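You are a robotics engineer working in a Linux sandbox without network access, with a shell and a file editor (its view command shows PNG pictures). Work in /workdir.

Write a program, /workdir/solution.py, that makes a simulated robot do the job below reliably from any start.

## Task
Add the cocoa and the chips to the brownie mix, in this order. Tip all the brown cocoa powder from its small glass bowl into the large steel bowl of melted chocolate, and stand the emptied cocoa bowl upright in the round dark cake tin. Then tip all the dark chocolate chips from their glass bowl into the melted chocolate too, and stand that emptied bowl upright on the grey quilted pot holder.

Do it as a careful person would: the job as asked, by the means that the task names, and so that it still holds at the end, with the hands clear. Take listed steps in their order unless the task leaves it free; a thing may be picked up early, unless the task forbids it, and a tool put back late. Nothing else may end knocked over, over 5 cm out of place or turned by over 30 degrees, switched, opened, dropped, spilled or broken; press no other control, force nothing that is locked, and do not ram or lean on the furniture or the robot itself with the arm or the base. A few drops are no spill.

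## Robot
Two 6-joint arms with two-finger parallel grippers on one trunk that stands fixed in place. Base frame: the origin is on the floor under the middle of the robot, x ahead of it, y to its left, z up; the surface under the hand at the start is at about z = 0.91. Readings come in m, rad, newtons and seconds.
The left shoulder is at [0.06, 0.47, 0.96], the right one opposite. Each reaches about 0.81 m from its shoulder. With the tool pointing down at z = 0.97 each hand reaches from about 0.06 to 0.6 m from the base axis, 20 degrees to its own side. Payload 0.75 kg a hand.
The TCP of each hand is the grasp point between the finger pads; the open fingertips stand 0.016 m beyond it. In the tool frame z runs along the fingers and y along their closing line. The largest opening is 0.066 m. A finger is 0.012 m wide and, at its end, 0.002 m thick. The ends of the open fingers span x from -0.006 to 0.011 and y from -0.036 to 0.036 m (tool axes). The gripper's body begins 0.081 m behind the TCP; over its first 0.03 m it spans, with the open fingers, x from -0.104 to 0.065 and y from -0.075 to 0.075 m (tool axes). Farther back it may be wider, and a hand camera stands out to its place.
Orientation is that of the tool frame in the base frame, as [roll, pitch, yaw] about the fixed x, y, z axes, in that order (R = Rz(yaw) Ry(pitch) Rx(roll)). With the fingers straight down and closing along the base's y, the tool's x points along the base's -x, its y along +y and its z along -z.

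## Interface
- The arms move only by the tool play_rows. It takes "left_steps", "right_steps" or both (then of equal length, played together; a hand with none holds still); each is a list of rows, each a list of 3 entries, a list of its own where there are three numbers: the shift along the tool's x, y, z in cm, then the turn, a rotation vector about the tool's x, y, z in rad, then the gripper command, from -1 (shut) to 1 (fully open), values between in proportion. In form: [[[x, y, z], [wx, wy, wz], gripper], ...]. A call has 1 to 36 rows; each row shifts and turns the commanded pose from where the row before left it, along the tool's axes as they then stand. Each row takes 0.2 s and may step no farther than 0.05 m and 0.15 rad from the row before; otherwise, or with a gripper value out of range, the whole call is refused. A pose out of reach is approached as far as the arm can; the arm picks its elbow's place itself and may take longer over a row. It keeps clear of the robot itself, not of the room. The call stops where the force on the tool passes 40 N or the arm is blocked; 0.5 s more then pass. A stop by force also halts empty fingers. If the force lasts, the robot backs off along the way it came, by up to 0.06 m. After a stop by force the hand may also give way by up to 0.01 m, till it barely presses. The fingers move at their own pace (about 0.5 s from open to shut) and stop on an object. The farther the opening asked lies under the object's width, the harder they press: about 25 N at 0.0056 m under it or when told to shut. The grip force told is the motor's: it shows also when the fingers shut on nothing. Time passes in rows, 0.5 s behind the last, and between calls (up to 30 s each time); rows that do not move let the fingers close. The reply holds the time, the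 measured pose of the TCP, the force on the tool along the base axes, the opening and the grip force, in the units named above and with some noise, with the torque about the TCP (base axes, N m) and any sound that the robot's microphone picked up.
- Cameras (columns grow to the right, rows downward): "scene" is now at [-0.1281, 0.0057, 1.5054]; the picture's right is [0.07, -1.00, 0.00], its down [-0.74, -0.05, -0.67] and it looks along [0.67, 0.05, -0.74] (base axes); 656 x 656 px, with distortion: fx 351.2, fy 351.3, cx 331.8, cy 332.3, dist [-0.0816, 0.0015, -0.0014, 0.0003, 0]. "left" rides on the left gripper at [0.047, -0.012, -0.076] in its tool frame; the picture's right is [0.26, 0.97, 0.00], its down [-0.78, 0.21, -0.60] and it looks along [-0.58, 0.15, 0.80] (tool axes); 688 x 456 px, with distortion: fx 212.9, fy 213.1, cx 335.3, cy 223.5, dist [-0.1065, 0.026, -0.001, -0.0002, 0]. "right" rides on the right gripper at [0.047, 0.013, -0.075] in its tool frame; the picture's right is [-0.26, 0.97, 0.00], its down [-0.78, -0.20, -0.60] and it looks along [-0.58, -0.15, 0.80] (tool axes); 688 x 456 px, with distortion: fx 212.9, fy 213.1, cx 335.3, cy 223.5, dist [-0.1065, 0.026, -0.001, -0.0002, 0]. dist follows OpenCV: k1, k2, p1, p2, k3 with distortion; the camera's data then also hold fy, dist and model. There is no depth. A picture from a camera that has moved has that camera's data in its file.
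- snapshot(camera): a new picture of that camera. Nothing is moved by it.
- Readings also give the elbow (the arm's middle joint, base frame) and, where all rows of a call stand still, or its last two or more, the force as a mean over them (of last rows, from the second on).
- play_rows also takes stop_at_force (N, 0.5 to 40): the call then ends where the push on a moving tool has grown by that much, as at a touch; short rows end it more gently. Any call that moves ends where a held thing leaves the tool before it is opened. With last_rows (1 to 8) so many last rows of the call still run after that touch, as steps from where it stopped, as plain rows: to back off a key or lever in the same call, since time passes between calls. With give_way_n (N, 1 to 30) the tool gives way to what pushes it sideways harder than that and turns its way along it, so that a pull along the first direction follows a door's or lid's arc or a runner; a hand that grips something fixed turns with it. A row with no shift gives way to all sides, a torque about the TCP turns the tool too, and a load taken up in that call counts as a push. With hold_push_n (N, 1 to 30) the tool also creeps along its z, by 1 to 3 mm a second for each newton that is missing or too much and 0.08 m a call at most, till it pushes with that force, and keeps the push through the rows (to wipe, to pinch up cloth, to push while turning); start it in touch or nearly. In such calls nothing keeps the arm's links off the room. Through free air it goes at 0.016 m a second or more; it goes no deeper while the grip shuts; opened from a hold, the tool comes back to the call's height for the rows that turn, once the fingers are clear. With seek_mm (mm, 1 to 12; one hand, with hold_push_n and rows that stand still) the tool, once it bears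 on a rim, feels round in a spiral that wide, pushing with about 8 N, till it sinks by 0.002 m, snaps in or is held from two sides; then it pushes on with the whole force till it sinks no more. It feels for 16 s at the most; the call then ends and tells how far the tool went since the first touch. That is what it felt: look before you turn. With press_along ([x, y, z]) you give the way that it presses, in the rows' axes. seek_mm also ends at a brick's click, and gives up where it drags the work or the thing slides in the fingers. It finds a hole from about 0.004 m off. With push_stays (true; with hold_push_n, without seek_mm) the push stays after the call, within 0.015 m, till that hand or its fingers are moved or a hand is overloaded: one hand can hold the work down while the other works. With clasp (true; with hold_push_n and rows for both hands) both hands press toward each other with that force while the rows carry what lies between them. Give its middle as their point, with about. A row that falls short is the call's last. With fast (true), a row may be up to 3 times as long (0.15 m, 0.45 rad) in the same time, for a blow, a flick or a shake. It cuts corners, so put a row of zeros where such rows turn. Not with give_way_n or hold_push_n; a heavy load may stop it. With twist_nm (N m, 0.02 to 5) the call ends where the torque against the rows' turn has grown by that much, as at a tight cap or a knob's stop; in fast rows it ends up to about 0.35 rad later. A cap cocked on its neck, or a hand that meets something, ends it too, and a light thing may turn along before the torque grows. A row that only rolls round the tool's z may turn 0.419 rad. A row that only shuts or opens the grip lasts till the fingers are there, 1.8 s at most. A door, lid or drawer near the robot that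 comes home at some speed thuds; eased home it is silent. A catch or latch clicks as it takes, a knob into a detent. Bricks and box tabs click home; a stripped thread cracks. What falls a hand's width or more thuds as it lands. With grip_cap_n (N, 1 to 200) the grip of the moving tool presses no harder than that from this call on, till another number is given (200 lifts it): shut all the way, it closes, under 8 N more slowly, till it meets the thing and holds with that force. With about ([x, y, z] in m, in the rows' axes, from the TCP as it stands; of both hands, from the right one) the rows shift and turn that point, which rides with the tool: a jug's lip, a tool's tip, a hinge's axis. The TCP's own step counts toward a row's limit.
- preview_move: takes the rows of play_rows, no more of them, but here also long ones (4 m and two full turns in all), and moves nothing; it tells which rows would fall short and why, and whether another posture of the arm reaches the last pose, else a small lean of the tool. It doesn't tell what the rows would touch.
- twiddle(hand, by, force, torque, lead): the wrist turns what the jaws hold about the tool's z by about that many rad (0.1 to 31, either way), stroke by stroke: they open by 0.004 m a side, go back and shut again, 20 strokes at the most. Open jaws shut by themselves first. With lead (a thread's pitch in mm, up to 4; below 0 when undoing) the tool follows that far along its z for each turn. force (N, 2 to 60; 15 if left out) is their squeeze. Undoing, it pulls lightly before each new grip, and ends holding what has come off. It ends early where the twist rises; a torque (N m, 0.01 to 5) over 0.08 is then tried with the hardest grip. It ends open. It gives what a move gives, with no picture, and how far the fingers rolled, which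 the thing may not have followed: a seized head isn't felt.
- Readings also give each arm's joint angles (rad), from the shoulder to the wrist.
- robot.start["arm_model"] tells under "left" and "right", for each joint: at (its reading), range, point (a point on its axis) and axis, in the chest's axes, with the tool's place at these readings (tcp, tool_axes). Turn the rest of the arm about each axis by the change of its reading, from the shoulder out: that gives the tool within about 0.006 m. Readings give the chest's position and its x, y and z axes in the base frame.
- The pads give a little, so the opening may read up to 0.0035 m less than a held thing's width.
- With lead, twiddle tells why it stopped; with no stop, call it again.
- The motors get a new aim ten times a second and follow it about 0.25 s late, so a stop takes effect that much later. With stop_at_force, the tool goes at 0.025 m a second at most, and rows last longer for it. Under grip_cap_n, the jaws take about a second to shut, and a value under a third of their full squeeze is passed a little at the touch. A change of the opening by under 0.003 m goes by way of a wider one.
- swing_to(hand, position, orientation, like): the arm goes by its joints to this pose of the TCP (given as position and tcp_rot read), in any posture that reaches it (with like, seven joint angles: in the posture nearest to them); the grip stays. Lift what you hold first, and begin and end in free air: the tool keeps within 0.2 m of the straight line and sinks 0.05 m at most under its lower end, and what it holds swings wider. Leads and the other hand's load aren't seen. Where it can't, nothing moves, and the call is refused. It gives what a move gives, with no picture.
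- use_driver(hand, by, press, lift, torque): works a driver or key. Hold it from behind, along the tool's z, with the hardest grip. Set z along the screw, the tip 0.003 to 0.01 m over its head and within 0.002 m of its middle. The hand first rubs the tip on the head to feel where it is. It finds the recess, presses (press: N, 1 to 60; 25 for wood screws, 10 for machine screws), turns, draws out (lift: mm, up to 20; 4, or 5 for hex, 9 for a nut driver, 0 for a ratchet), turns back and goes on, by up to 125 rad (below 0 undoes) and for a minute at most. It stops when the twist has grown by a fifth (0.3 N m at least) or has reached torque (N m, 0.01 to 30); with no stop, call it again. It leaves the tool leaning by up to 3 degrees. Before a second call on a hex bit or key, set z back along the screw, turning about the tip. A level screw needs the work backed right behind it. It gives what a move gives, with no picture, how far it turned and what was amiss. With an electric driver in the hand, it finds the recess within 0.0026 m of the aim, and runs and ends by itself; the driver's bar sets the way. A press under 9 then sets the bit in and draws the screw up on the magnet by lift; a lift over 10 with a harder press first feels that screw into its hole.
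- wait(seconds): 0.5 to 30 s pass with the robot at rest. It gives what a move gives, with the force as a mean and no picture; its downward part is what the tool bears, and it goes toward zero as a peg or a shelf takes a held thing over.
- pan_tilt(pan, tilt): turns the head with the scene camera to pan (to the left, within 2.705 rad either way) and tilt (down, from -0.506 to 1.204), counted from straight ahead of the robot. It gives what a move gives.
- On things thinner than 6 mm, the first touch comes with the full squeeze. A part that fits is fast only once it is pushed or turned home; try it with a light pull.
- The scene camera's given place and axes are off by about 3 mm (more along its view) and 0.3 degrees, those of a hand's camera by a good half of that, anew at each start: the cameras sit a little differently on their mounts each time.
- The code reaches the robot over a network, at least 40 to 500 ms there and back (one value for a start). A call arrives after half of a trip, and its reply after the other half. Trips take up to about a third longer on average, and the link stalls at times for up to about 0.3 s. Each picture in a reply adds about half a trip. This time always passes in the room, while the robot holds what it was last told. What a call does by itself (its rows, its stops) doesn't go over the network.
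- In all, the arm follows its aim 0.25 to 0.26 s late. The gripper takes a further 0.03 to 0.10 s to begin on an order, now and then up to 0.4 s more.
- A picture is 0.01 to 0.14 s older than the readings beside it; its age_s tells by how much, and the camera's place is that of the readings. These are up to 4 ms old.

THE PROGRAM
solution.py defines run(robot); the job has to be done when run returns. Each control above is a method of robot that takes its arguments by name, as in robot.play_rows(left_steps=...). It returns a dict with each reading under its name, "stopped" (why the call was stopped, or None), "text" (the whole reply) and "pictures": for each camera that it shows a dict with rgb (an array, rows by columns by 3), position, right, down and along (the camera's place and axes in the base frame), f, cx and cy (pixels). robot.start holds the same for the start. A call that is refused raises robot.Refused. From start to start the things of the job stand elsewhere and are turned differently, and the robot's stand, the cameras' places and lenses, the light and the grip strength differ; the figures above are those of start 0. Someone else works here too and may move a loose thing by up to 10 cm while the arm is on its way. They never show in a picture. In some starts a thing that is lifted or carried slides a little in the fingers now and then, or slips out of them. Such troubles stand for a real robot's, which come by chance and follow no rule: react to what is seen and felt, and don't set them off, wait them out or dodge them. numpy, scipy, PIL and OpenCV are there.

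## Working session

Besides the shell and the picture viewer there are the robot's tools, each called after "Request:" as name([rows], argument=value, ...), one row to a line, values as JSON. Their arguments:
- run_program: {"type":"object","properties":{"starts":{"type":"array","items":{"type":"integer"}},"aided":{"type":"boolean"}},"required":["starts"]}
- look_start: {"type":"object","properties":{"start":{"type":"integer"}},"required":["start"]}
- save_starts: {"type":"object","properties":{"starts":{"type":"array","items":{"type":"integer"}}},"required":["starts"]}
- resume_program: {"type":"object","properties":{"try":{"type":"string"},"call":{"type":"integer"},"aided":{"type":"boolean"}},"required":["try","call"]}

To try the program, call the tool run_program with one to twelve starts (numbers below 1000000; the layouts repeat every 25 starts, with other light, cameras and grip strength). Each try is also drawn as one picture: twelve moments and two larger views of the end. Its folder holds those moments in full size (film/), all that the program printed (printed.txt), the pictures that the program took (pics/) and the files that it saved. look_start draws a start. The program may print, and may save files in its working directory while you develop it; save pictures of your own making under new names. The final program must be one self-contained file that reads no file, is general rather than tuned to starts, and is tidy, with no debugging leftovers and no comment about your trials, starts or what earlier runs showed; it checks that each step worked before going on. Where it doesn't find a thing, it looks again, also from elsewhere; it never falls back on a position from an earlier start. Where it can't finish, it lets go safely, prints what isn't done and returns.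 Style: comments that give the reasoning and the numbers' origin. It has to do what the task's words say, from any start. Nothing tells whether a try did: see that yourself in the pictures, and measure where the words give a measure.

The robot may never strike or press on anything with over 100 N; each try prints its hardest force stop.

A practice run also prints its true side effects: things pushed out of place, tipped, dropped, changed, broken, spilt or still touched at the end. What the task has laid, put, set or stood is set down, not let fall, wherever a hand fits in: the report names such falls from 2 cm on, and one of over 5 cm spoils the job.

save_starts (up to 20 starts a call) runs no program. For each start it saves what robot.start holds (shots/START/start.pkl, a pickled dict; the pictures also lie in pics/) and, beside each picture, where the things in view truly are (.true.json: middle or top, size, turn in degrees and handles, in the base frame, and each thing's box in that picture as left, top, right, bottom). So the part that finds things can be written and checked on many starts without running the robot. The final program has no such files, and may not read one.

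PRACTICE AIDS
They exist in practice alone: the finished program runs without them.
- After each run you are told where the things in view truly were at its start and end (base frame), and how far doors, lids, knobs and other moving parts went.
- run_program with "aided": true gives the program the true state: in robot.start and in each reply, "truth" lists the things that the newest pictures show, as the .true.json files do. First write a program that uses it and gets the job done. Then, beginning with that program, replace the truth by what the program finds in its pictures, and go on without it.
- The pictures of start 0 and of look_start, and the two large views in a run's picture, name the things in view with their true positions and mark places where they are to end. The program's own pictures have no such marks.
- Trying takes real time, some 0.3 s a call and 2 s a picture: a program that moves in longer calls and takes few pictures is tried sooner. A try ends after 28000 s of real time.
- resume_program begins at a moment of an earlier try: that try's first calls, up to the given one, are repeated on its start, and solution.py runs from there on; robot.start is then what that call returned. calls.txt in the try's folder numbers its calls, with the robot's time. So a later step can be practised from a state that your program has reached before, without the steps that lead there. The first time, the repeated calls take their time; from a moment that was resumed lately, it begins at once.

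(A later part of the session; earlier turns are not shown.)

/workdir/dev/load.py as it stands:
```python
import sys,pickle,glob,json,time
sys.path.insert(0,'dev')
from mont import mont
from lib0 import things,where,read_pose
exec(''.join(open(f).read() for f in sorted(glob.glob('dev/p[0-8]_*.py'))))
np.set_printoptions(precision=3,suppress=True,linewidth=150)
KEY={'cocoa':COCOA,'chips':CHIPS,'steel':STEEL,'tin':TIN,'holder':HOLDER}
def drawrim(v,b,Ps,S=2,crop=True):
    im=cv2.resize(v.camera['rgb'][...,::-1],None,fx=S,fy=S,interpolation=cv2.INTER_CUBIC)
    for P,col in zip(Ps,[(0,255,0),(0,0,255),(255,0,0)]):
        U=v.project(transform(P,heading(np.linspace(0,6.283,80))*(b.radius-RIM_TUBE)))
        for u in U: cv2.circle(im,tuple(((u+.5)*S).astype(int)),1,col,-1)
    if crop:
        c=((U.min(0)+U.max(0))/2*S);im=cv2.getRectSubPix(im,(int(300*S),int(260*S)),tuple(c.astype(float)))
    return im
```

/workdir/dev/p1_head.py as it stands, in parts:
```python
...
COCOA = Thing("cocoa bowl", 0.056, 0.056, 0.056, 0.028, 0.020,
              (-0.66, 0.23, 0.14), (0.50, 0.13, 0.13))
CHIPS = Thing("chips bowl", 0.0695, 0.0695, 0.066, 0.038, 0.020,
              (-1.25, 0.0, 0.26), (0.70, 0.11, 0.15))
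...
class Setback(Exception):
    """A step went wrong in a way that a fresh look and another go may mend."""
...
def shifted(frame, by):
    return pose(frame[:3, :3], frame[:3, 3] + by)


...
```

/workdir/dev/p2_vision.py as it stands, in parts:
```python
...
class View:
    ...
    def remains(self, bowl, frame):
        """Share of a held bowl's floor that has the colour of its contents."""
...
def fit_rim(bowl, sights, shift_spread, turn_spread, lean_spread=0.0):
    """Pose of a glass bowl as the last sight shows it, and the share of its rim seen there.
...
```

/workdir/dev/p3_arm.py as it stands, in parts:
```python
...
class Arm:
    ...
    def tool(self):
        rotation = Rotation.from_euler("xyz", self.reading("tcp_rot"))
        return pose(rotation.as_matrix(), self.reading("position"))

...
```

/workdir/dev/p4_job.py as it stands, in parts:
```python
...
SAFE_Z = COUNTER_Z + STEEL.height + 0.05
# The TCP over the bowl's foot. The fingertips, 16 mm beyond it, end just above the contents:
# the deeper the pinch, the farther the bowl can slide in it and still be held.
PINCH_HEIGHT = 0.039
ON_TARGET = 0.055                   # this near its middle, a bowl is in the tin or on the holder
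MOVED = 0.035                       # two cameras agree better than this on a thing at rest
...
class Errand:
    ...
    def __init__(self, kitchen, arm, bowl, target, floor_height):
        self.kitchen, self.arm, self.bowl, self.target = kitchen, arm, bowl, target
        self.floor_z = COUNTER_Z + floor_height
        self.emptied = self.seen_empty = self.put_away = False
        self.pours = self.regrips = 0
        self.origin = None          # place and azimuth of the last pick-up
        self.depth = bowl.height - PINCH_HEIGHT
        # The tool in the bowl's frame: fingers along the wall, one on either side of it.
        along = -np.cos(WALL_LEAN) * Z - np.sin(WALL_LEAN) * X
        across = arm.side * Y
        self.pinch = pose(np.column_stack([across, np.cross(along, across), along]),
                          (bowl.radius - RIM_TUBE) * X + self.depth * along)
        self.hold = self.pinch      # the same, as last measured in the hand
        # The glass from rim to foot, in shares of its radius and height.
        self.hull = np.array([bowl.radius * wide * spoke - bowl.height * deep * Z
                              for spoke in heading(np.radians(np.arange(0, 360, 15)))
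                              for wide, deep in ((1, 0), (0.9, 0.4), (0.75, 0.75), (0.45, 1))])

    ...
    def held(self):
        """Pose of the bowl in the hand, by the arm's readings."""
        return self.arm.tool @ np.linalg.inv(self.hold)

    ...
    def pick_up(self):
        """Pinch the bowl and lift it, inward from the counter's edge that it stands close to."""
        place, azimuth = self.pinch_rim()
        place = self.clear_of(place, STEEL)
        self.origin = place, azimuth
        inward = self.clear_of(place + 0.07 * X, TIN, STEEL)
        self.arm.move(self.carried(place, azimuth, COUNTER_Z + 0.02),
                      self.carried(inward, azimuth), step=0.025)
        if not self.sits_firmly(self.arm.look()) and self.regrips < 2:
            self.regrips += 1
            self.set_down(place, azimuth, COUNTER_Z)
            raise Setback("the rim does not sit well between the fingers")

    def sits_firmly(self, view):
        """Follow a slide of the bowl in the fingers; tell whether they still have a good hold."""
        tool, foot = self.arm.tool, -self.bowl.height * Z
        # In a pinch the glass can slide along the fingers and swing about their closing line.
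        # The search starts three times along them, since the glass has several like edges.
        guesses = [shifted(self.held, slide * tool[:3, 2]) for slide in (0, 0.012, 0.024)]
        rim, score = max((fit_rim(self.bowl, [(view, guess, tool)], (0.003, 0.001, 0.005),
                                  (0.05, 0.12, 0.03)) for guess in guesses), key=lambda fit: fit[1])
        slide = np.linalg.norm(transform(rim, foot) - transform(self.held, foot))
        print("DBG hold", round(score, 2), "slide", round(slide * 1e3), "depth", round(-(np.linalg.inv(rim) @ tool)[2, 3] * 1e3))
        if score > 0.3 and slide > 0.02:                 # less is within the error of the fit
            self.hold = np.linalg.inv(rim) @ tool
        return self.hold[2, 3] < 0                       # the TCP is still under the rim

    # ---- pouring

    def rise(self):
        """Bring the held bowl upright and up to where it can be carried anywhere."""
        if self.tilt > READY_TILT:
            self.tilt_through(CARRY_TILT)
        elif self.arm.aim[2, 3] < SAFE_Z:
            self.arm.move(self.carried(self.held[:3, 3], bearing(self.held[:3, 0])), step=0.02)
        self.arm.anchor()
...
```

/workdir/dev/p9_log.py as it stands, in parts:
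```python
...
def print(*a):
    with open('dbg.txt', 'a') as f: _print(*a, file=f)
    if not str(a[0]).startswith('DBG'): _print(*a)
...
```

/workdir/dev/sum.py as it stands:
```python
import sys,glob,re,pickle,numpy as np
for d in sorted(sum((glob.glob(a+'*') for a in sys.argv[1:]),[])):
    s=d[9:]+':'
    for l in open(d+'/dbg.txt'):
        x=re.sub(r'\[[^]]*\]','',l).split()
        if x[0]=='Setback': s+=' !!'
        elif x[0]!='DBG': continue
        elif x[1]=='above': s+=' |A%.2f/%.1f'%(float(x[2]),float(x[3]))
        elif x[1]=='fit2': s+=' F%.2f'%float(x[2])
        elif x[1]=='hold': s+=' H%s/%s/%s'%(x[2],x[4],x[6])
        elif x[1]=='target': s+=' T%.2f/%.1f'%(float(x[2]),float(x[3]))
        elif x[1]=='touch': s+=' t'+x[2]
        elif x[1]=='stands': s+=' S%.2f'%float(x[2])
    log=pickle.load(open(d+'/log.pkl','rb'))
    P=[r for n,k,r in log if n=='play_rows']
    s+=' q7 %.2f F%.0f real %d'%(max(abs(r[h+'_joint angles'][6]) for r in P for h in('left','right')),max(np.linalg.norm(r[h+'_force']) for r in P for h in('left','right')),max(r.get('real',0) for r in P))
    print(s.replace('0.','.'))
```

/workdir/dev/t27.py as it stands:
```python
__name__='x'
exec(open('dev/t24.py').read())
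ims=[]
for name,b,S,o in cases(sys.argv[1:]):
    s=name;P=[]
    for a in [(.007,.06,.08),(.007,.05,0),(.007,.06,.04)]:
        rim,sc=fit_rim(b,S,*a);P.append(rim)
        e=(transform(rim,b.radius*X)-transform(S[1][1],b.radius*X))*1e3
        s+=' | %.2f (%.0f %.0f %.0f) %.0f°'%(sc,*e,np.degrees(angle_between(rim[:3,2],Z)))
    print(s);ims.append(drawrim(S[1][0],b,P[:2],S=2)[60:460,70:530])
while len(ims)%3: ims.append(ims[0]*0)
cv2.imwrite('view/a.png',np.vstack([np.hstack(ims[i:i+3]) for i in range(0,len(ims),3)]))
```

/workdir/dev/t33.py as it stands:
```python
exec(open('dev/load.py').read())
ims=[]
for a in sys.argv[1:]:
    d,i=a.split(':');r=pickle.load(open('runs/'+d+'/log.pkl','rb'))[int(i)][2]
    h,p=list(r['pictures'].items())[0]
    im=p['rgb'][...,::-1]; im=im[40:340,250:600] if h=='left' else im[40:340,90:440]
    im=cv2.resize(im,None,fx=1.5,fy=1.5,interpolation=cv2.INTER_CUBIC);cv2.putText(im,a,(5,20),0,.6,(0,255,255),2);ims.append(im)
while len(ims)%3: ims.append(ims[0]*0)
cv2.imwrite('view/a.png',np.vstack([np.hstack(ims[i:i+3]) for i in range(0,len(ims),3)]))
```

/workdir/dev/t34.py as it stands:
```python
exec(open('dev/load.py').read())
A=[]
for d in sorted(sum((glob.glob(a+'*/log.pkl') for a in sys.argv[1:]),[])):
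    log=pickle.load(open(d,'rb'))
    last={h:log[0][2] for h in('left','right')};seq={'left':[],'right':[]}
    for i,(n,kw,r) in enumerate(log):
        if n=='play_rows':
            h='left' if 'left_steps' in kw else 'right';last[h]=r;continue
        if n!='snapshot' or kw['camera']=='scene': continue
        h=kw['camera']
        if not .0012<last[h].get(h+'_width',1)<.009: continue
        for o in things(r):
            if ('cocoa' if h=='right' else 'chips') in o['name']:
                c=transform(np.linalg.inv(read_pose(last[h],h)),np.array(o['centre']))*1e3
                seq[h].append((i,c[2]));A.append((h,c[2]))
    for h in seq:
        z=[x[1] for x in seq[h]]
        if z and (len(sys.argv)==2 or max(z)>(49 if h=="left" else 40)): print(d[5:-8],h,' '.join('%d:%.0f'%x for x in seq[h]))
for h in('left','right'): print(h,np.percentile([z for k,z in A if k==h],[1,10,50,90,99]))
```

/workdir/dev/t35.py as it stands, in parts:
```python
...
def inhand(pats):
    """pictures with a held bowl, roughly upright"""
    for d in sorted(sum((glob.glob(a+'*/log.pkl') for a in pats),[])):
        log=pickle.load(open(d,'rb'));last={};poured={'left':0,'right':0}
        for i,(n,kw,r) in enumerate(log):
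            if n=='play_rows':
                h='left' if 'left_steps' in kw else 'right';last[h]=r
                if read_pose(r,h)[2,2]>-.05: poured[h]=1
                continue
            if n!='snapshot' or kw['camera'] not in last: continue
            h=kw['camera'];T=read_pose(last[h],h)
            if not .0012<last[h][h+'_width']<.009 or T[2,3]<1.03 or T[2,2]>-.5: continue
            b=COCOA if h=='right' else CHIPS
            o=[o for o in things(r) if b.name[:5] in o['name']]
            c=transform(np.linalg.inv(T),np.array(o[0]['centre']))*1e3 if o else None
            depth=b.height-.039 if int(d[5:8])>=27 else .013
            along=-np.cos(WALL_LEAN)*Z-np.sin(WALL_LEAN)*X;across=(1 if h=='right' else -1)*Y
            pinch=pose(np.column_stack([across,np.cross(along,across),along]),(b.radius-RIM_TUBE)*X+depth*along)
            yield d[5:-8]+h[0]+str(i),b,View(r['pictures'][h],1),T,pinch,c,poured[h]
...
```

Request:
run_program(starts=[50,51,52,53,54,55,56,58,59,60,61,62], aided=true)

```text
start 50: the program ran to its end; ended at 126 s after 63 calls; force stops 0; side effects: none; picture: runs/028_start50/film.png
truly, at the start (base frame, m): small glass bowl of cocoa middle [0.376, -0.215, 0.938], turned 133.0 degrees; large steel mixing bowl middle [0.49, 0.05, 0.963], turned -90.0 degrees; cake tin top [0.58, -0.21, 0.914], turned -90.0 degrees; glass bowl of chocolate chips middle [0.355, 0.309, 0.943], turned -163.0 degrees; pot holder middle [0.624, 0.312, 0.916], turned 85.0 degrees; cake tin middle [0.58, -0.21, 0.947], turned -90.0 degrees; top right bench unit drawer middle [0.517, -0.565, 0.779], slid to 0.0 (shut 0.0, open 0.475)
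truly, at the end (base frame, m): small glass bowl of cocoa middle [0.59, -0.204, 0.942], turned 115.0 degrees; large steel mixing bowl middle [0.49, 0.05, 0.963], turned -90.0 degrees; glass bowl of chocolate chips middle [0.634, 0.32, 0.953], turned -130.0 degrees; pot holder middle [0.624, 0.312, 0.916], turned 85.0 degrees; cake tin middle [0.58, -0.21, 0.947], turned -90.0 degrees; top right bench unit drawer middle [0.517, -0.565, 0.779], slid to 0.0 (shut 0.0, open 0.475)
truly, parts that move: top right bench unit drawer slides from 0 (shut) to 475 (open) mm: 0 at the start, 0 to 0 on the way, 0 at the end; top left bench unit drawer slides from 0 (shut) to 475 (open) mm: 0 at the start, 0 to 0 on the way, 0 at the end

start 51: the program ran to its end; ended at 120 s after 63 calls; force stops 0; side effects: none; picture: runs/028_start51/film.png
truly, at the start (base frame, m): small glass bowl of cocoa middle [0.404, -0.306, 0.938], turned -159.0 degrees; large steel mixing bowl middle [0.54, 0.0, 0.963], turned -90.0 degrees; cake tin top [0.63, -0.26, 0.914], turned -90.0 degrees; glass bowl of chocolate chips middle [0.416, 0.304, 0.943], turned 54.0 degrees; pot holder middle [0.63, 0.27, 0.916], turned -90.0 degrees; cake tin middle [0.63, -0.26, 0.947], turned -90.0 degrees
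truly, at the end (base frame, m): small glass bowl of cocoa middle [0.645, -0.268, 0.942], turned 161.0 degrees; large steel mixing bowl middle [0.54, 0.0, 0.963], turned -90.0 degrees; cake tin top [0.63, -0.26, 0.914], turned -90.0 degrees; glass bowl of chocolate chips middle [0.613, 0.279, 0.953], turned 83.0 degrees; pot holder middle [0.63, 0.27, 0.916], turned -90.0 degrees
truly, parts that move: top right bench unit drawer slides from 0 (shut) to 475 (open) mm: 0 at the start, 0 to 0 on the way, 0 at the end; top left bench unit drawer slides from 0 (shut) to 475 (open) mm: 0 at the start, 0 to 0 on the way, 0 at the end

start 52: the program ran to its end; ended at 152 s after 74 calls; force stops 0; side effects: none; picture: runs/028_start52/film.png
truly, at the start (base frame, m): small glass bowl of cocoa middle [0.309, -0.288, 0.938], turned 11.0 degrees; large steel mixing bowl middle [0.44, -0.05, 0.963], turned -90.0 degrees; cake tin top [0.53, -0.31, 0.914], turned -90.0 degrees; glass bowl of chocolate chips middle [0.316, 0.214, 0.943], turned 35.0 degrees; pot holder middle [0.537, 0.218, 0.916], turned -85.0 degrees; cake tin middle [0.53, -0.31, 0.947], turned -90.0 degrees; kitchen scale tare button middle [0.544, 0.695, 0.929], slid to -0.0 (shut 0.0, open 0.002); large glass bowl of sugar middle [0.655, 0.47, 0.963], turned -90.0 degrees; top left bench unit drawer middle [0.467, 0.565, 0.779], slid to 0.0 (shut 0.0, open 0.475)
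truly, at the end (base frame, m): small glass bowl of cocoa middle [0.546, -0.298, 0.942], turned -24.0 degrees; large steel mixing bowl middle [0.44, -0.05, 0.963], turned -90.0 degrees; cake tin top [0.53, -0.31, 0.914], turned -90.0 degrees; glass bowl of chocolate chips middle [0.523, 0.227, 0.953], turned 60.0 degrees; pot holder middle [0.537, 0.218, 0.916], turned -85.0 degrees; cake tin middle [0.53, -0.31, 0.947], turned -90.0 degrees; kitchen scale tare button middle [0.544, 0.695, 0.929], slid to -0.0 (shut 0.0, open 0.002); large glass bowl of sugar middle [0.655, 0.47, 0.963], turned -90.0 degrees; top left bench unit drawer middle [0.467, 0.565, 0.779], slid to 0.0 (shut 0.0, open 0.475)
truly, parts that move: kitchen scale tare button slides from 0 (shut) to 2 (open) mm: -0 at the start, -0 to -0 on the way, -0 at the end; top left bench unit drawer slides from 0 (shut) to 475 (open) mm: 0 at the start, 0 to 0 on the way, 0 at the end; top right bench unit drawer slides from 0 (shut) to 475 (open) mm: 0 at the start, 0 to 0 on the way, 0 at the end
Setback with the chips bowl: the fingers did not close on the rim alone

start 53: the program ran to its end; ended at 140 s after 74 calls; force stops 0; side effects: none; picture: runs/028_start53/film.png
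truly, at the start (base frame, m): small glass bowl of cocoa middle [0.279, -0.292, 0.938], turned -16.0 degrees; large steel mixing bowl middle [0.44, 0.0, 0.963], turned -90.0 degrees; cake tin top [0.53, -0.26, 0.914], turned -90.0 degrees; glass bowl of chocolate chips middle [0.308, 0.292, 0.943], turned -165.0 degrees; pot holder middle [0.53, 0.27, 0.916], turned -90.0 degrees; cake tin middle [0.53, -0.26, 0.947], turned -90.0 degrees; large glass bowl of sugar middle [0.655, 0.52, 0.963], turned -90.0 degrees; kitchen scale tare button middle [0.544, 0.745, 0.929], slid to -0.0 (shut 0.0, open 0.002); top right bench unit drawer middle [0.467, -0.615, 0.779], slid to 0.0 (shut 0.0, open 0.475); top left bench unit drawer middle [0.467, 0.615, 0.779], slid to 0.0 (shut 0.0, open 0.475)
truly, at the end (base frame, m): small glass bowl of cocoa middle [0.533, -0.248, 0.942], turned -28.0 degrees; large steel mixing bowl middle [0.44, 0.0, 0.963], turned -90.0 degrees; glass bowl of chocolate chips middle [0.514, 0.277, 0.953], turned -127.0 degrees; pot holder middle [0.53, 0.27, 0.916], turned -90.0 degrees; cake tin middle [0.53, -0.26, 0.947], turned -90.0 degrees; large glass bowl of sugar middle [0.655, 0.52, 0.963], turned -90.0 degrees; top left bench unit drawer middle [0.467, 0.615, 0.779], slid to 0.0 (shut 0.0, open 0.475); top right bench unit drawer middle [0.467, -0.615, 0.779], slid to 0.0 (shut 0.0, open 0.475)
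truly, parts that move: kitchen scale tare button slides from 0 (shut) to 2 (open) mm: -0 at the start, -0 to -0 on the way, -0 at the end; top right bench unit drawer slides from 0 (shut) to 475 (open) mm: 0 at the start, 0 to 0 on the way, 0 at the end; top left bench unit drawer slides from 0 (shut) to 475 (open) mm: 0 at the start, 0 to 0 on the way, 0 at the end; second left bench unit drawer slides from 0 (shut) to 475 (open) mm: 0 at the start, 0 to 0 on the way, 0 at the end
Setback with the chips bowl: the bowl slipped out of the fingers

start 54: the program ran to its end; ended at 112 s after 64 calls; force stops 0; side effects: none; picture: runs/028_start54/film.png
truly, at the start (base frame, m): small glass bowl of cocoa middle [0.303, -0.294, 0.938], turned -86.0 degrees; large steel mixing bowl middle [0.44, -0.05, 0.963], turned -90.0 degrees; cake tin top [0.561, -0.324, 0.914], turned -1.0 degrees; glass bowl of chocolate chips middle [0.328, 0.205, 0.943], turned -177.0 degrees; pot holder middle [0.53, 0.22, 0.916], turned -90.0 degrees; cake tin middle [0.561, -0.324, 0.947], turned -1.0 degrees; kitchen scale tare button middle [0.544, 0.695, 0.929], slid to -0.0 (shut 0.0, open 0.002); large glass bowl of sugar middle [0.655, 0.47, 0.963], turned -90.0 degrees; top left bench unit drawer middle [0.467, 0.565, 0.779], slid to 0.0 (shut 0.0, open 0.475)
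truly, at the end (base frame, m): small glass bowl of cocoa middle [0.583, -0.316, 0.942], turned -114.0 degrees; large steel mixing bowl middle [0.44, -0.05, 0.963], turned -90.0 degrees; cake tin top [0.561, -0.324, 0.914], turned -1.0 degrees; glass bowl of chocolate chips middle [0.515, 0.23, 0.953], turned -156.0 degrees; pot holder middle [0.53, 0.22, 0.916], turned -90.0 degrees; cake tin middle [0.561, -0.324, 0.947], turned -1.0 degrees; kitchen scale tare button middle [0.544, 0.695, 0.929], slid to -0.0 (shut 0.0, open 0.002); large glass bowl of sugar middle [0.655, 0.47, 0.963], turned -90.0 degrees; top left bench unit drawer middle [0.467, 0.565, 0.779], slid to 0.0 (shut 0.0, open 0.475)
truly, parts that move: kitchen scale tare button slides from 0 (shut) to 2 (open) mm: -0 at the start, -0 to -0 on the way, -0 at the end; top left bench unit drawer slides from 0 (shut) to 475 (open) mm: 0 at the start, 0 to 0 on the way, 0 at the end; top right bench unit drawer slides from 0 (shut) to 475 (open) mm: 0 at the start, 0 to 0 on the way, 0 at the end; right bench cupboard door turns from 0 (shut) to 108 (open) degrees: 0 at the start, 0 to 0 on the way, 0 at the end

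start 55: the program ran to its end; ended at 116 s after 66 calls; force stops 0; side effects: none; picture: runs/028_start55/film.png
truly, at the start (base frame, m): small glass bowl of cocoa middle [0.381, -0.325, 0.938], turned 176.0 degrees; large steel mixing bowl middle [0.49, -0.05, 0.963], turned -90.0 degrees; cake tin top [0.58, -0.31, 0.914], turned -90.0 degrees; glass bowl of chocolate chips middle [0.361, 0.256, 0.943], turned 7.0 degrees; pot holder middle [0.58, 0.22, 0.916], turned -90.0 degrees; cake tin middle [0.58, -0.31, 0.947], turned -90.0 degrees; kitchen scale tare button middle [0.594, 0.695, 0.929], slid to -0.0 (shut 0.0, open 0.002); top left bench unit drawer middle [0.517, 0.565, 0.779], slid to 0.0 (shut 0.0, open 0.475)
truly, at the end (base frame, m): small glass bowl of cocoa middle [0.601, -0.311, 0.942], turned 144.0 degrees; large steel mixing bowl middle [0.49, -0.05, 0.963], turned -90.0 degrees; cake tin top [0.58, -0.31, 0.914], turned -90.0 degrees; glass bowl of chocolate chips middle [0.563, 0.237, 0.953], turned 37.0 degrees; pot holder middle [0.58, 0.22, 0.916], turned -90.0 degrees; cake tin middle [0.58, -0.31, 0.947], turned -90.0 degrees; kitchen scale tare button middle [0.594, 0.695, 0.929], slid to -0.0 (shut 0.0, open 0.002); top left bench unit drawer middle [0.517, 0.565, 0.779], slid to 0.0 (shut 0.0, open 0.475); large glass bowl of sugar middle [0.705, 0.47, 0.963], turned -90.0 degrees
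truly, parts that move: kitchen scale tare button slides from 0 (shut) to 2 (open) mm: -0 at the start, -0 to -0 on the way, -0 at the end; top left bench unit drawer slides from 0 (shut) to 475 (open) mm: 0 at the start, 0 to 0 on the way, 0 at the end; top right bench unit drawer slides from 0 (shut) to 475 (open) mm: 0 at the start, 0 to 0 on the way, 0 at the end; second left bench unit drawer slides from 0 (shut) to 475 (open) mm: 0 at the start, 0 to 0 on the way, 0 at the end

start 56: the program ran to its end; ended at 107 s after 63 calls; force stops 0; side effects: none; picture: runs/028_start56/film.png
truly, at the start (base frame, m): small glass bowl of cocoa middle [0.324, -0.355, 0.938], turned 160.0 degrees; large steel mixing bowl middle [0.44, -0.1, 0.963], turned -90.0 degrees; cake tin top [0.53, -0.36, 0.914], turned -90.0 degrees; glass bowl of chocolate chips middle [0.326, 0.174, 0.943], turned 5.0 degrees; pot holder middle [0.53, 0.17, 0.916], turned -90.0 degrees; cake tin middle [0.53, -0.36, 0.947], turned -90.0 degrees; kitchen scale tare button middle [0.544, 0.645, 0.929], slid to -0.0 (shut 0.0, open 0.002); large glass bowl of sugar middle [0.655, 0.42, 0.963], turned -90.0 degrees; top left bench unit drawer middle [0.467, 0.515, 0.779], slid to 0.0 (shut 0.0, open 0.475)
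truly, at the end (base frame, m): small glass bowl of cocoa middle [0.549, -0.366, 0.942], turned 123.0 degrees; large steel mixing bowl middle [0.44, -0.1, 0.963], turned -90.0 degrees; cake tin top [0.53, -0.36, 0.914], turned -90.0 degrees; glass bowl of chocolate chips middle [0.504, 0.172, 0.953], turned 23.0 degrees; pot holder middle [0.53, 0.17, 0.916], turned -90.0 degrees; cake tin middle [0.53, -0.36, 0.947], turned -90.0 degrees; kitchen scale tare button middle [0.544, 0.645, 0.929], slid to -0.0 (shut 0.0, open 0.002); large glass bowl of sugar middle [0.655, 0.42, 0.963], turned -90.0 degrees; top left bench unit drawer middle [0.467, 0.515, 0.779], slid to 0.0 (shut 0.0, open 0.475)
truly, parts that move: kitchen scale tare button slides from 0 (shut) to 2 (open) mm: -0 at the start, -0 to -0 on the way, -0 at the end; top left bench unit drawer slides from 0 (shut) to 475 (open) mm: 0 at the start, 0 to 0 on the way, 0 at the end; top right bench unit drawer slides from 0 (shut) to 475 (open) mm: 0 at the start, 0 to 0 on the way, 0 at the end

start 58: the program ran to its end; ended at 115 s after 63 calls; force stops 0; side effects: none; picture: runs/028_start58/film.png
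truly, at the start (base frame, m): small glass bowl of cocoa middle [0.368, -0.327, 0.938], turned -93.0 degrees; large steel mixing bowl middle [0.49, -0.05, 0.963], turned -90.0 degrees; cake tin top [0.606, -0.32, 0.914], turned 180.0 degrees; glass bowl of chocolate chips middle [0.342, 0.25, 0.943], turned 109.0 degrees; pot holder middle [0.58, 0.22, 0.916], turned -90.0 degrees; cake tin middle [0.606, -0.32, 0.947], turned 180.0 degrees; kitchen scale tare button middle [0.594, 0.695, 0.929], slid to -0.0 (shut 0.0, open 0.002); top left bench unit drawer middle [0.517, 0.565, 0.779], slid to 0.0 (shut 0.0, open 0.475)
truly, at the end (base frame, m): small glass bowl of cocoa middle [0.621, -0.308, 0.942], turned -126.0 degrees; large steel mixing bowl middle [0.49, -0.05, 0.963], turned -90.0 degrees; cake tin top [0.606, -0.32, 0.914], turned 180.0 degrees; glass bowl of chocolate chips middle [0.563, 0.226, 0.953], turned 133.0 degrees; pot holder middle [0.58, 0.22, 0.916], turned -90.0 degrees; cake tin middle [0.606, -0.32, 0.947], turned 180.0 degrees; top left bench unit drawer middle [0.517, 0.565, 0.779], slid to 0.0 (shut 0.0, open 0.475)
truly, parts that move: kitchen scale tare button slides from 0 (shut) to 2 (open) mm: -0 at the start, -0 to -0 on the way, -0 at the end; top left bench unit drawer slides from 0 (shut) to 475 (open) mm: 0 at the start, 0 to 0 on the way, 0 at the end; top right bench unit drawer slides from 0 (shut) to 475 (open) mm: 0 at the start, 0 to 0 on the way, 0 at the end

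start 59: the program ran to its end; ended at 113 s after 64 calls; force stops 0; side effects: none; picture: runs/028_start59/film.png
truly, at the start (base frame, m): small glass bowl of cocoa middle [0.375, -0.318, 0.938], turned 20.0 degrees; large steel mixing bowl middle [0.49, -0.05, 0.963], turned -90.0 degrees; cake tin top [0.58, -0.31, 0.914], turned -90.0 degrees; glass bowl of chocolate chips middle [0.361, 0.262, 0.943], turned 6.0 degrees; pot holder middle [0.58, 0.22, 0.916], turned -90.0 degrees; cake tin middle [0.58, -0.31, 0.947], turned -90.0 degrees; kitchen scale tare button middle [0.594, 0.695, 0.929], slid to -0.0 (shut 0.0, open 0.002); top left bench unit drawer middle [0.517, 0.565, 0.779], slid to 0.0 (shut 0.0, open 0.475)
truly, at the end (base frame, m): small glass bowl of cocoa middle [0.599, -0.302, 0.942], turned -10.0 degrees; large steel mixing bowl middle [0.49, -0.05, 0.963], turned -90.0 degrees; cake tin top [0.58, -0.31, 0.914], turned -90.0 degrees; glass bowl of chocolate chips middle [0.565, 0.221, 0.953], turned 24.0 degrees; pot holder middle [0.58, 0.219, 0.916], turned -90.0 degrees; cake tin middle [0.58, -0.31, 0.947], turned -90.0 degrees; kitchen scale tare button middle [0.594, 0.695, 0.929], slid to -0.0 (shut 0.0, open 0.002); top left bench unit drawer middle [0.517, 0.565, 0.779], slid to 0.0 (shut 0.0, open 0.475); large glass bowl of sugar middle [0.705, 0.47, 0.963], turned -90.0 degrees
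truly, parts that move: kitchen scale tare button slides from 0 (shut) to 2 (open) mm: -0 at the start, -0 to -0 on the way, -0 at the end; top left bench unit drawer slides from 0 (shut) to 475 (open) mm: 0 at the start, 0 to 0 on the way, 0 at the end; top right bench unit drawer slides from 0 (shut) to 475 (open) mm: 0 at the start, 0 to 0 on the way, 0 at the end; right bench cupboard door turns from 0 (shut) to 108 (open) degrees: 0 at the start, 0 to 0 on the way, 0 at the end

start 60: the program ran to its end; ended at 181 s after 89 calls; force stops 0; side effects: none; picture: runs/028_start60/film.png
truly, at the start (base frame, m): small glass bowl of cocoa middle [0.293, -0.249, 0.938], turned -150.0 degrees; large steel mixing bowl middle [0.44, 0.0, 0.963], turned -90.0 degrees; cake tin top [0.53, -0.26, 0.914], turned -90.0 degrees; glass bowl of chocolate chips middle [0.303, 0.26, 0.943], turned -28.0 degrees; pot holder middle [0.53, 0.27, 0.916], turned -90.0 degrees; cake tin middle [0.53, -0.26, 0.947], turned -90.0 degrees; large glass bowl of sugar middle [0.655, 0.52, 0.963], turned -90.0 degrees; kitchen scale tare button middle [0.544, 0.745, 0.929], slid to -0.0 (shut 0.0, open 0.002); top left bench unit drawer middle [0.467, 0.615, 0.779], slid to 0.0 (shut 0.0, open 0.475); top right bench unit drawer middle [0.467, -0.615, 0.779], slid to 0.0 (shut 0.0, open 0.475)
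truly, at the end (base frame, m): small glass bowl of cocoa middle [0.523, -0.271, 0.942], turned 180.0 degrees; large steel mixing bowl middle [0.44, 0.0, 0.963], turned -90.0 degrees; glass bowl of chocolate chips middle [0.51, 0.246, 0.953], turned -10.0 degrees; pot holder middle [0.53, 0.27, 0.916], turned -90.0 degrees; cake tin middle [0.521, -0.267, 0.947], turned -92.0 degrees; large glass bowl of sugar middle [0.655, 0.52, 0.963], turned -90.0 degrees; top left bench unit drawer middle [0.467, 0.615, 0.779], slid to 0.0 (shut 0.0, open 0.475); top right bench unit drawer middle [0.467, -0.615, 0.779], slid to 0.0 (shut 0.0, open 0.475)
truly, parts that move: kitchen scale tare button slides from 0 (shut) to 2 (open) mm: -0 at the start, -0 to -0 on the way, -0 at the end; top left bench unit drawer slides from 0 (shut) to 475 (open) mm: 0 at the start, 0 to 0 on the way, 0 at the end; top right bench unit drawer slides from 0 (shut) to 475 (open) mm: 0 at the start, 0 to 0 on the way, 0 at the end; right bench cupboard door turns from 0 (shut) to 108 (open) degrees: 0 at the start, 0 to 0 on the way, 0 at the end
Setback with the chips bowl: something is left in the chips bowl
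Setback with the chips bowl: something is left in the chips bowl
Not certain: something may be left in the chips bowl

start 61: the program ran to its end; ended at 123 s after 65 calls; force stops 0; side effects: none; picture: runs/028_start61/film.png
truly, at the start (base frame, m): small glass bowl of cocoa middle [0.355, -0.358, 0.938], turned -104.0 degrees; large steel mixing bowl middle [0.49, -0.05, 0.963], turned -90.0 degrees; cake tin top [0.58, -0.31, 0.914], turned -90.0 degrees; glass bowl of chocolate chips middle [0.366, 0.276, 0.943], turned -8.0 degrees; pot holder middle [0.58, 0.22, 0.916], turned -90.0 degrees; cake tin middle [0.58, -0.31, 0.947], turned -90.0 degrees; kitchen scale tare button middle [0.594, 0.695, 0.929], slid to -0.0 (shut 0.0, open 0.002); top left bench unit drawer middle [0.517, 0.565, 0.779], slid to 0.0 (shut 0.0, open 0.475)
truly, at the end (base frame, m): small glass bowl of cocoa middle [0.594, -0.306, 0.942], turned -137.0 degrees; large steel mixing bowl middle [0.49, -0.05, 0.963], turned -90.0 degrees; cake tin top [0.58, -0.31, 0.914], turned -90.0 degrees; glass bowl of chocolate chips middle [0.563, 0.226, 0.953], turned 12.0 degrees; pot holder middle [0.58, 0.22, 0.916], turned -90.0 degrees; cake tin middle [0.58, -0.31, 0.947], turned -90.0 degrees; kitchen scale tare button middle [0.594, 0.695, 0.929], slid to -0.0 (shut 0.0, open 0.002); top left bench unit drawer middle [0.517, 0.565, 0.779], slid to 0.0 (shut 0.0, open 0.475)
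truly, parts that move: kitchen scale tare button slides from 0 (shut) to 2 (open) mm: -0 at the start, -0 to -0 on the way, -0 at the end; top left bench unit drawer slides from 0 (shut) to 475 (open) mm: 0 at the start, 0 to 0 on the way, 0 at the end; top right bench unit drawer slides from 0 (shut) to 475 (open) mm: 0 at the start, 0 to 0 on the way, 0 at the end; second left bench unit drawer slides from 0 (shut) to 475 (open) mm: 0 at the start, 0 to 0 on the way, 0 at the end

start 62: the program ran to its end; ended at 137 s after 63 calls; force stops 0; side effects: none; picture: runs/028_start62/film.png
truly, at the start (base frame, m): small glass bowl of cocoa middle [0.337, -0.32, 0.938], turned -117.0 degrees; large steel mixing bowl middle [0.49, -0.05, 0.963], turned -90.0 degrees; cake tin top [0.567, -0.32, 0.914], turned 2.0 degrees; glass bowl of chocolate chips middle [0.392, 0.289, 0.943], turned -177.0 degrees; pot holder middle [0.58, 0.22, 0.916], turned -90.0 degrees; cake tin middle [0.567, -0.32, 0.947], turned 2.0 degrees; kitchen scale tare button middle [0.594, 0.695, 0.929], slid to -0.0 (shut 0.0, open 0.002); top left bench unit drawer middle [0.517, 0.565, 0.779], slid to 0.0 (shut 0.0, open 0.475)
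truly, at the end (base frame, m): small glass bowl of cocoa middle [0.576, -0.316, 0.942], turned -148.0 degrees; large steel mixing bowl middle [0.49, -0.05, 0.963], turned -90.0 degrees; glass bowl of chocolate chips middle [0.567, 0.242, 0.953], turned -144.0 degrees; pot holder middle [0.58, 0.22, 0.916], turned -90.0 degrees; cake tin middle [0.567, -0.32, 0.947], turned 2.0 degrees; top left bench unit drawer middle [0.517, 0.565, 0.779], slid to 0.0 (shut 0.0, open 0.475)
truly, parts that move: kitchen scale tare button slides from 0 (shut) to 2 (open) mm: -0 at the start, -0 to -0 on the way, -0 at the end; top left bench unit drawer slides from 0 (shut) to 475 (open) mm: 0 at the start, 0 to 0 on the way, 0 at the end; top right bench unit drawer slides from 0 (shut) to 475 (open) mm: 0 at the start, 0 to 0 on the way, 0 at the end; second left bench unit drawer slides from 0 (shut) to 475 (open) mm: 0 at the start, 0 to 0 on the way, 0 at the end
```

```bash
cd /workdir; python3 dev/sum.py runs/028; python3 dev/t34.py runs/028 runs/zzz; echo; python3 dev/show.py runs/028_start52 33 46 | cut -c1-150; echo; python3 dev/show.py runs/028_start53 39 47 | cut -c1-150; python3 dev/t33.py 028_start52:37 028_start52:39 028_start53:39 028_start60:42 028_start60:54 028_start60:78
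```

```text
start50: |A.72/1.0 F.57 H.37/6/16 H.38/9/24 T.37/.8 t-7 t-7 S.59 |A.60/.7 F.48 H.39/9/24 H.4/18/12 T.53/.9 t2 t2 S.67 q7 2.13 F30 real 242
start51: |A.58/1.0 F.55 H.35/5/18 H.38/10/15 T.33/.8 t-6 t-5 S.58 |A.62/.8 F.50 H.44/7/26 H.39/17/19 T.54/.9 t1 t0 S.70 q7 2.30 F32 real 246
start52: |A.69/1.0 F.56 H.49/6/20 H.41/9/13 T.40/.8 t-4 t-4 S.57 |A.54/.7 F.49 !! |A.54/.7 F.47 H.43/12/19 H.35/5/29 T.49/.9 t3 t2 S.65 q7 2.00 F29 real 233
start53: |A.71/1.0 F.48 H.31/10/19 H.39/8/12 T.45/.7 t-2 t-1 S.47 |A.59/.9 F.38 !! |A.59/.7 F.40 H.4/7/25 H.37/22/17 T.47/.9 t-14 t-14 S.61 q7 2.35 F29 real 250
start54: |A.76/1.0 F.56 H.38/7/16 H.43/11/13 T.41/.8 t-1 t-1 S.58 |A.57/.8 F.43 H.44/10/24 H.33/10/22 T.45/.8 t8 t2 S.64 q7 1.95 F30 real 231
start55: |A.69/1.0 F.47 H.38/8/17 H.45/17/7 T.39/.8 t8 t7 S.60 |A.56/.5 F.50 H.4/13/17 H.38/16/17 T.52/.9 t1 t-5 t-5 S.68 q7 2.15 F30 real 223
start56: |A.67/1.0 F.57 H.35/14/2 H.42/10/10 T.38/.9 t-1 t0 S.60 |A.55/.8 F.45 H.4/9/24 H.34/28/15 T.48/.9 t2 t2 S.55 q7 2.44 F27 real 210
start58: |A.70/1.0 F.57 H.38/5/15 H.4/4/16 T.41/.8 t-5 t-5 S.59 |A.52/.6 F.48 H.46/6/24 H.41/11/32 T.46/.9 t0 t0 S.67 q7 2.26 F33 real 235
start59: |A.80/1.0 F.49 H.39/9/22 H.43/10/14 T.41/.8 t0 t-1 S.60 |A.57/.9 F.46 H.35/8/25 H.37/18/13 T.47/.9 t9 t1 S.55 q7 2.35 F30 real 235
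start60: |A.63/1.0 F.57 H.43/6/14 H.38/11/10 T.39/.9 t-11 t-12 S.60 |A.58/.7 F.36 H.47/10/21 H.36/24/14 !! H.36/7/18 !! H.36/4/15 T.33/1.0 t8 t-7 t-7 S.46 q7 1.84 F31 real 246
start61: |A.71/1.0 F.56 H.41/5/16 H.4/6/15 T.48/.8 t21 t-9 t-9 S.59 |A.65/.8 F.43 H.38/9/25 H.36/6/31 T.46/.9 t3 t2 S.62 q7 2.41 F29 real 216
start62: |A.67/1.0 F.55 H.37/5/16 H.4/5/15 T.40/.8 t-7 t-7 S.56 |A.55/.8 F.44 H.33/13/36 H.36/6/32 T.52/.9 t-4 t-4 S.67 q7 2.17 F30 real 267
left [13.257 18.951 23.875 30.573 33.565]
right [11.188 14.623 19.783 25.916 30.605]

33 snapshot {'camera': 'scene'} [0.316, 0.214, 0.943] tilt 0
34 l 9r dt 4.4 [0.321 0.179 1.073] e[-1.  4. -2.] F[-9.0, 10.2, -6.2] w0.0401
35 snapshot {'camera': 'left'} [0.316, 0.214, 0.943] tilt 0
36 l 7r dt 3.2 [0.267 0.268 1.004] e[-0. -0.  5.] F[0.0, -2.4, 6.7] w0.0401
37 snapshot {'camera': 'left'} [0.316, 0.214, 0.943] tilt 0
38 l 6r dt 3.9 [0.28  0.255 0.939] e[1. 0. 4.] F[1.7, -0.8, 5.7] w0.0401
39 snapshot {'camera': 'left'} [0.316, 0.214, 0.943] tilt 0
40 l 3r dt 2.3 [0.28  0.255 0.938] e[1. 0. 3.] F[-2.1, 0.7, 5.3] w0.0083
41 l 3r dt 2.1 [0.28  0.255 0.938] e[1. 0. 3.] F[0.5, 1.5, 0.3] w0.0224
42 l 9r dt 2.7 [0.271 0.271 1.078] e[ 1. -0. -8.] F[0.6, 0.7, -8.8] w0.0225
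43 l 7r dt 2.3 [0.299 0.468 1.157] e[-1. -2. -1.] F[-9.3, -0.6, -11.7] w0.0225
44 snapshot {'camera': 'scene'} [0.316, 0.214, 0.943] tilt 0
45 l 9r dt 4.6 [0.319 0.176 1.073] e[-3.  1. -2.] F[-8.8, 9.0, -7.1] w0.0402
46 snapshot {'camera': 'left'} [0.316, 0.214, 0.943] tilt 0

39 snapshot {'camera': 'left'} [0.308, 0.292, 0.943] tilt 0
40 l 3r dt 1.9 [0.27  0.341 0.954] e[-0. -1.  3.] F[-1.2, -1.1, 7.6] w0.0056
41 l 9r dt 2.6 [0.338 0.34  1.1  ] e[-1.  3. -4.] F[-11.0, 2.2, -10.1] w0.0003
42 l 3r dt 1.5 [0.339 0.34  1.101] e[-0.  3. -3.] F[-9.0, 2.4, -8.4] w0.0221
43 l 6r dt 2.0 [0.3   0.469 1.153] e[-1. -1. -5.] F[-7.1, -0.6, -11.6] w0.0221
44 snapshot {'camera': 'scene'} [0.299, 0.348, 0.943] tilt 0
45 l 6r dt 3.6 [0.306 0.307 1.077] e[0. 0. 2.] F[1.9, 0.4, 7.4] w0.0403
46 snapshot {'camera': 'left'} [0.299, 0.348, 0.943] tilt 0
47 l 8r dt 3.2 [0.256 0.411 0.997] e[-2.  2.  5.] F[-0.2, 1.1, 6.8] w0.0403
```

View /workdir/view/a.png

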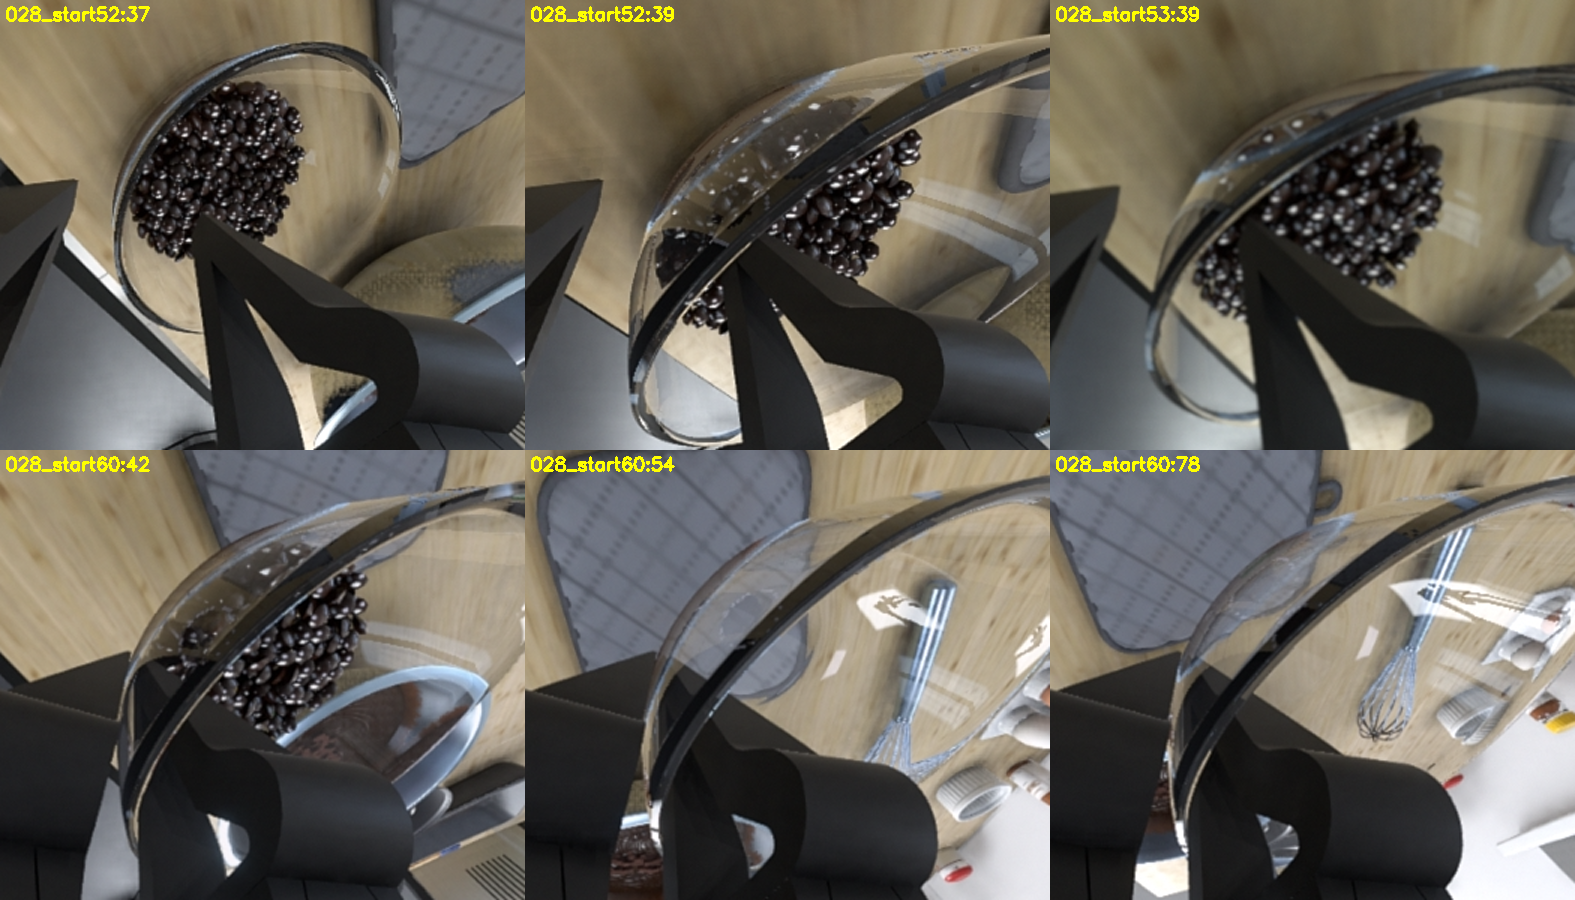

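```bash
cd /workdir && python3 - <<'E'
def rep(p,a,b):
    s=open(p).read();assert s.count(a)==1,a;open(p,'w').write(s.replace(a,b))
p='dev/p4_job.py'
rep(p,"""# The TCP over the bowl's foot. The fingertips, 16 mm beyond it, end just above the contents:
# the deeper the pinch, the farther the bowl can slide in it and still be held.
PINCH_HEIGHT = 0.039
""","""# The TCP under the rim. The fingertips, 16 mm beyond it, end just above the contents:
# the deeper the pinch, the farther the bowl can slide in it and still be held.
PINCH_DEPTH = {COCOA: 0.017, CHIPS: 0.024}
""")
rep(p,"self.depth = bowl.height - PINCH_HEIGHT","self.depth = PINCH_DEPTH[bowl]")
s=open(p).read()
a=s[s.index("        tool, foot = self.arm.tool, -self.bowl.height * Z"):s.index("    # ---- pouring")]
rep(p,a,'''        tool = self.arm.tool
        # In a pinch the glass can slide along the fingers and swing about their closing line.
        # The search starts three times along them, since the glass has several like edges.
        spreads = (0.003, 0.001, 0.005), (0.05, 0.12, 0.03)
        fits = [fit_rim(self.bowl, [(view, shifted(self.held, by * tool[:3, 2]), tool)], *spreads)
                for by in (0, 0.012, 0.024)]
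        rim, score = max(fits, key=lambda fit: fit[1])
        hold = np.linalg.inv(rim) @ tool
        slide = hold[2, 3] - self.hold[2, 3]
        print("DBG hold", round(score, 2), "slide", round(slide * 1e3), "depth", round(-hold[2, 3] * 1e3))
        if score > 0.3 and slide > 0.017:                # less is within the error of the fit
            self.hold = hold
            return False
        return True

''')
rep(p,'"""Follow a slide of the bowl in the fingers; tell whether they still have a good hold."""','"""Tell whether the bowl has kept its place in the fingers; if not, note the new one."""')
rep(p,'raise Setback("the rim does not sit well between the fingers")','raise Setback("the rim has slid towards the fingertips")')
E
sed -i 's/depth=b.height-.039 if int(d\[5:8\])>=27 else .013/depth=PINCH_DEPTH[b] if int(d[5:8])>=29 else b.height-.039 if int(d[5:8])>=27 else .013/' dev/t35.py
cat > dev/t36.py <<'E'
__name__='x'
exec(open('dev/t35.py').read())
print([(name[9:],round(float(v.remains(b,T@np.linalg.inv(pinch))),2)) for name,b,v,T,pinch,c,poured in inhand(sys.argv[1:]) if b is CHIPS and poured])
E
python3 dev/t36.py runs/028; python3 dev/t27.py runs/028_start53 runs/028_start52 runs/028_start62; grep fit runs/028_start5[23]/dbg.txt | cut -c10-
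```

```text
[('50l54', 0.0), ('51l54', 0.02), ('52l65', 0.01), ('53l65', 0.0), ('54l54', 0.0), ('55l56', 0.0), ('56l54', 0.0), ('58l54', 0.0), ('59l54', 0.0), ('60l54', 0.0), ('60l66', 0.0), ('60l78', 0.0), ('61l56', 0.0), ('62l54', 0.0)]
028_start52r4 | 0.57 (-3 -0 -1) 2° | 0.49 (-2 -3 1) 1° | 0.56 (-3 -1 -1) 2°
028_start52l35 | 0.41 (2 -1 3) 6° | 0.40 (-3 -7 -4) 4° | 0.48 (0 1 -10) 5°
028_start52l46 | 0.47 (-0 -1 0) 4° | 0.40 (-1 -4 -4) 3° | 0.41 (-0 -3 -5) 2°
028_start53r4 | 0.47 (1 -4 -7) 8° | 0.43 (2 -7 -3) 4° | 0.46 (2 -7 -4) 6°
028_start53l35 | 0.38 (0 2 7) 8° | 0.31 (0 -4 -9) 2° | 0.38 (-5 1 -4) 3°
028_start53l46 | 0.39 (-3 2 -6) 2° | 0.40 (-4 1 -6) 1° | 0.39 (-4 1 -6) 2°
028_start62r4 | 0.55 (1 -1 -8) 4° | 0.48 (0 -2 -5) 1° | 0.55 (1 -0 -8) 3°
028_start62l35 | 0.44 (-3 -5 -9) 1° | 0.40 (-7 -7 -6) 3° | 0.44 (-6 -8 -8) 2°
start52/dbg.txt:DBG fit1 [ 0.311 -0.29   0.963] [0.308 1.039] 0.5964071
start52/dbg.txt:DBG fit2 [ 0.307 -0.287  0.964] [ 0.197 -2.262] 0.5622106
start52/dbg.txt:DBG fit1 [0.319 0.214 0.973] [ 0.593 -0.327] 0.44060314
start52/dbg.txt:DBG fit2 [0.319 0.212 0.966] [2.009 3.77 ] 0.48743954
start52/dbg.txt:DBG fit1 [0.317 0.213 0.972] [ 0.124 -1.144] 0.4338216
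start52/dbg.txt:DBG fit2 [0.32  0.214 0.97 ] [ 3.765 -1.204] 0.4667746
start53/dbg.txt:DBG fit1 [ 0.267 -0.281  0.961] [ 0.44  -0.168] 0.5420847
start53/dbg.txt:DBG fit2 [ 0.274 -0.287  0.96 ] [ 2.22  -8.367] 0.47769138
start53/dbg.txt:DBG fit1 [0.319 0.296 0.966] [0.094 0.027] 0.4022297
start53/dbg.txt:DBG fit2 [0.312 0.295 0.972] [ 7.115 -3.833] 0.38131127
start53/dbg.txt:DBG fit1 [0.309 0.355 0.967] [-1.258 -0.418] 0.4071075
start53/dbg.txt:DBG fit2 [0.299 0.353 0.97 ] [-1.405  0.252] 0.39530396
```

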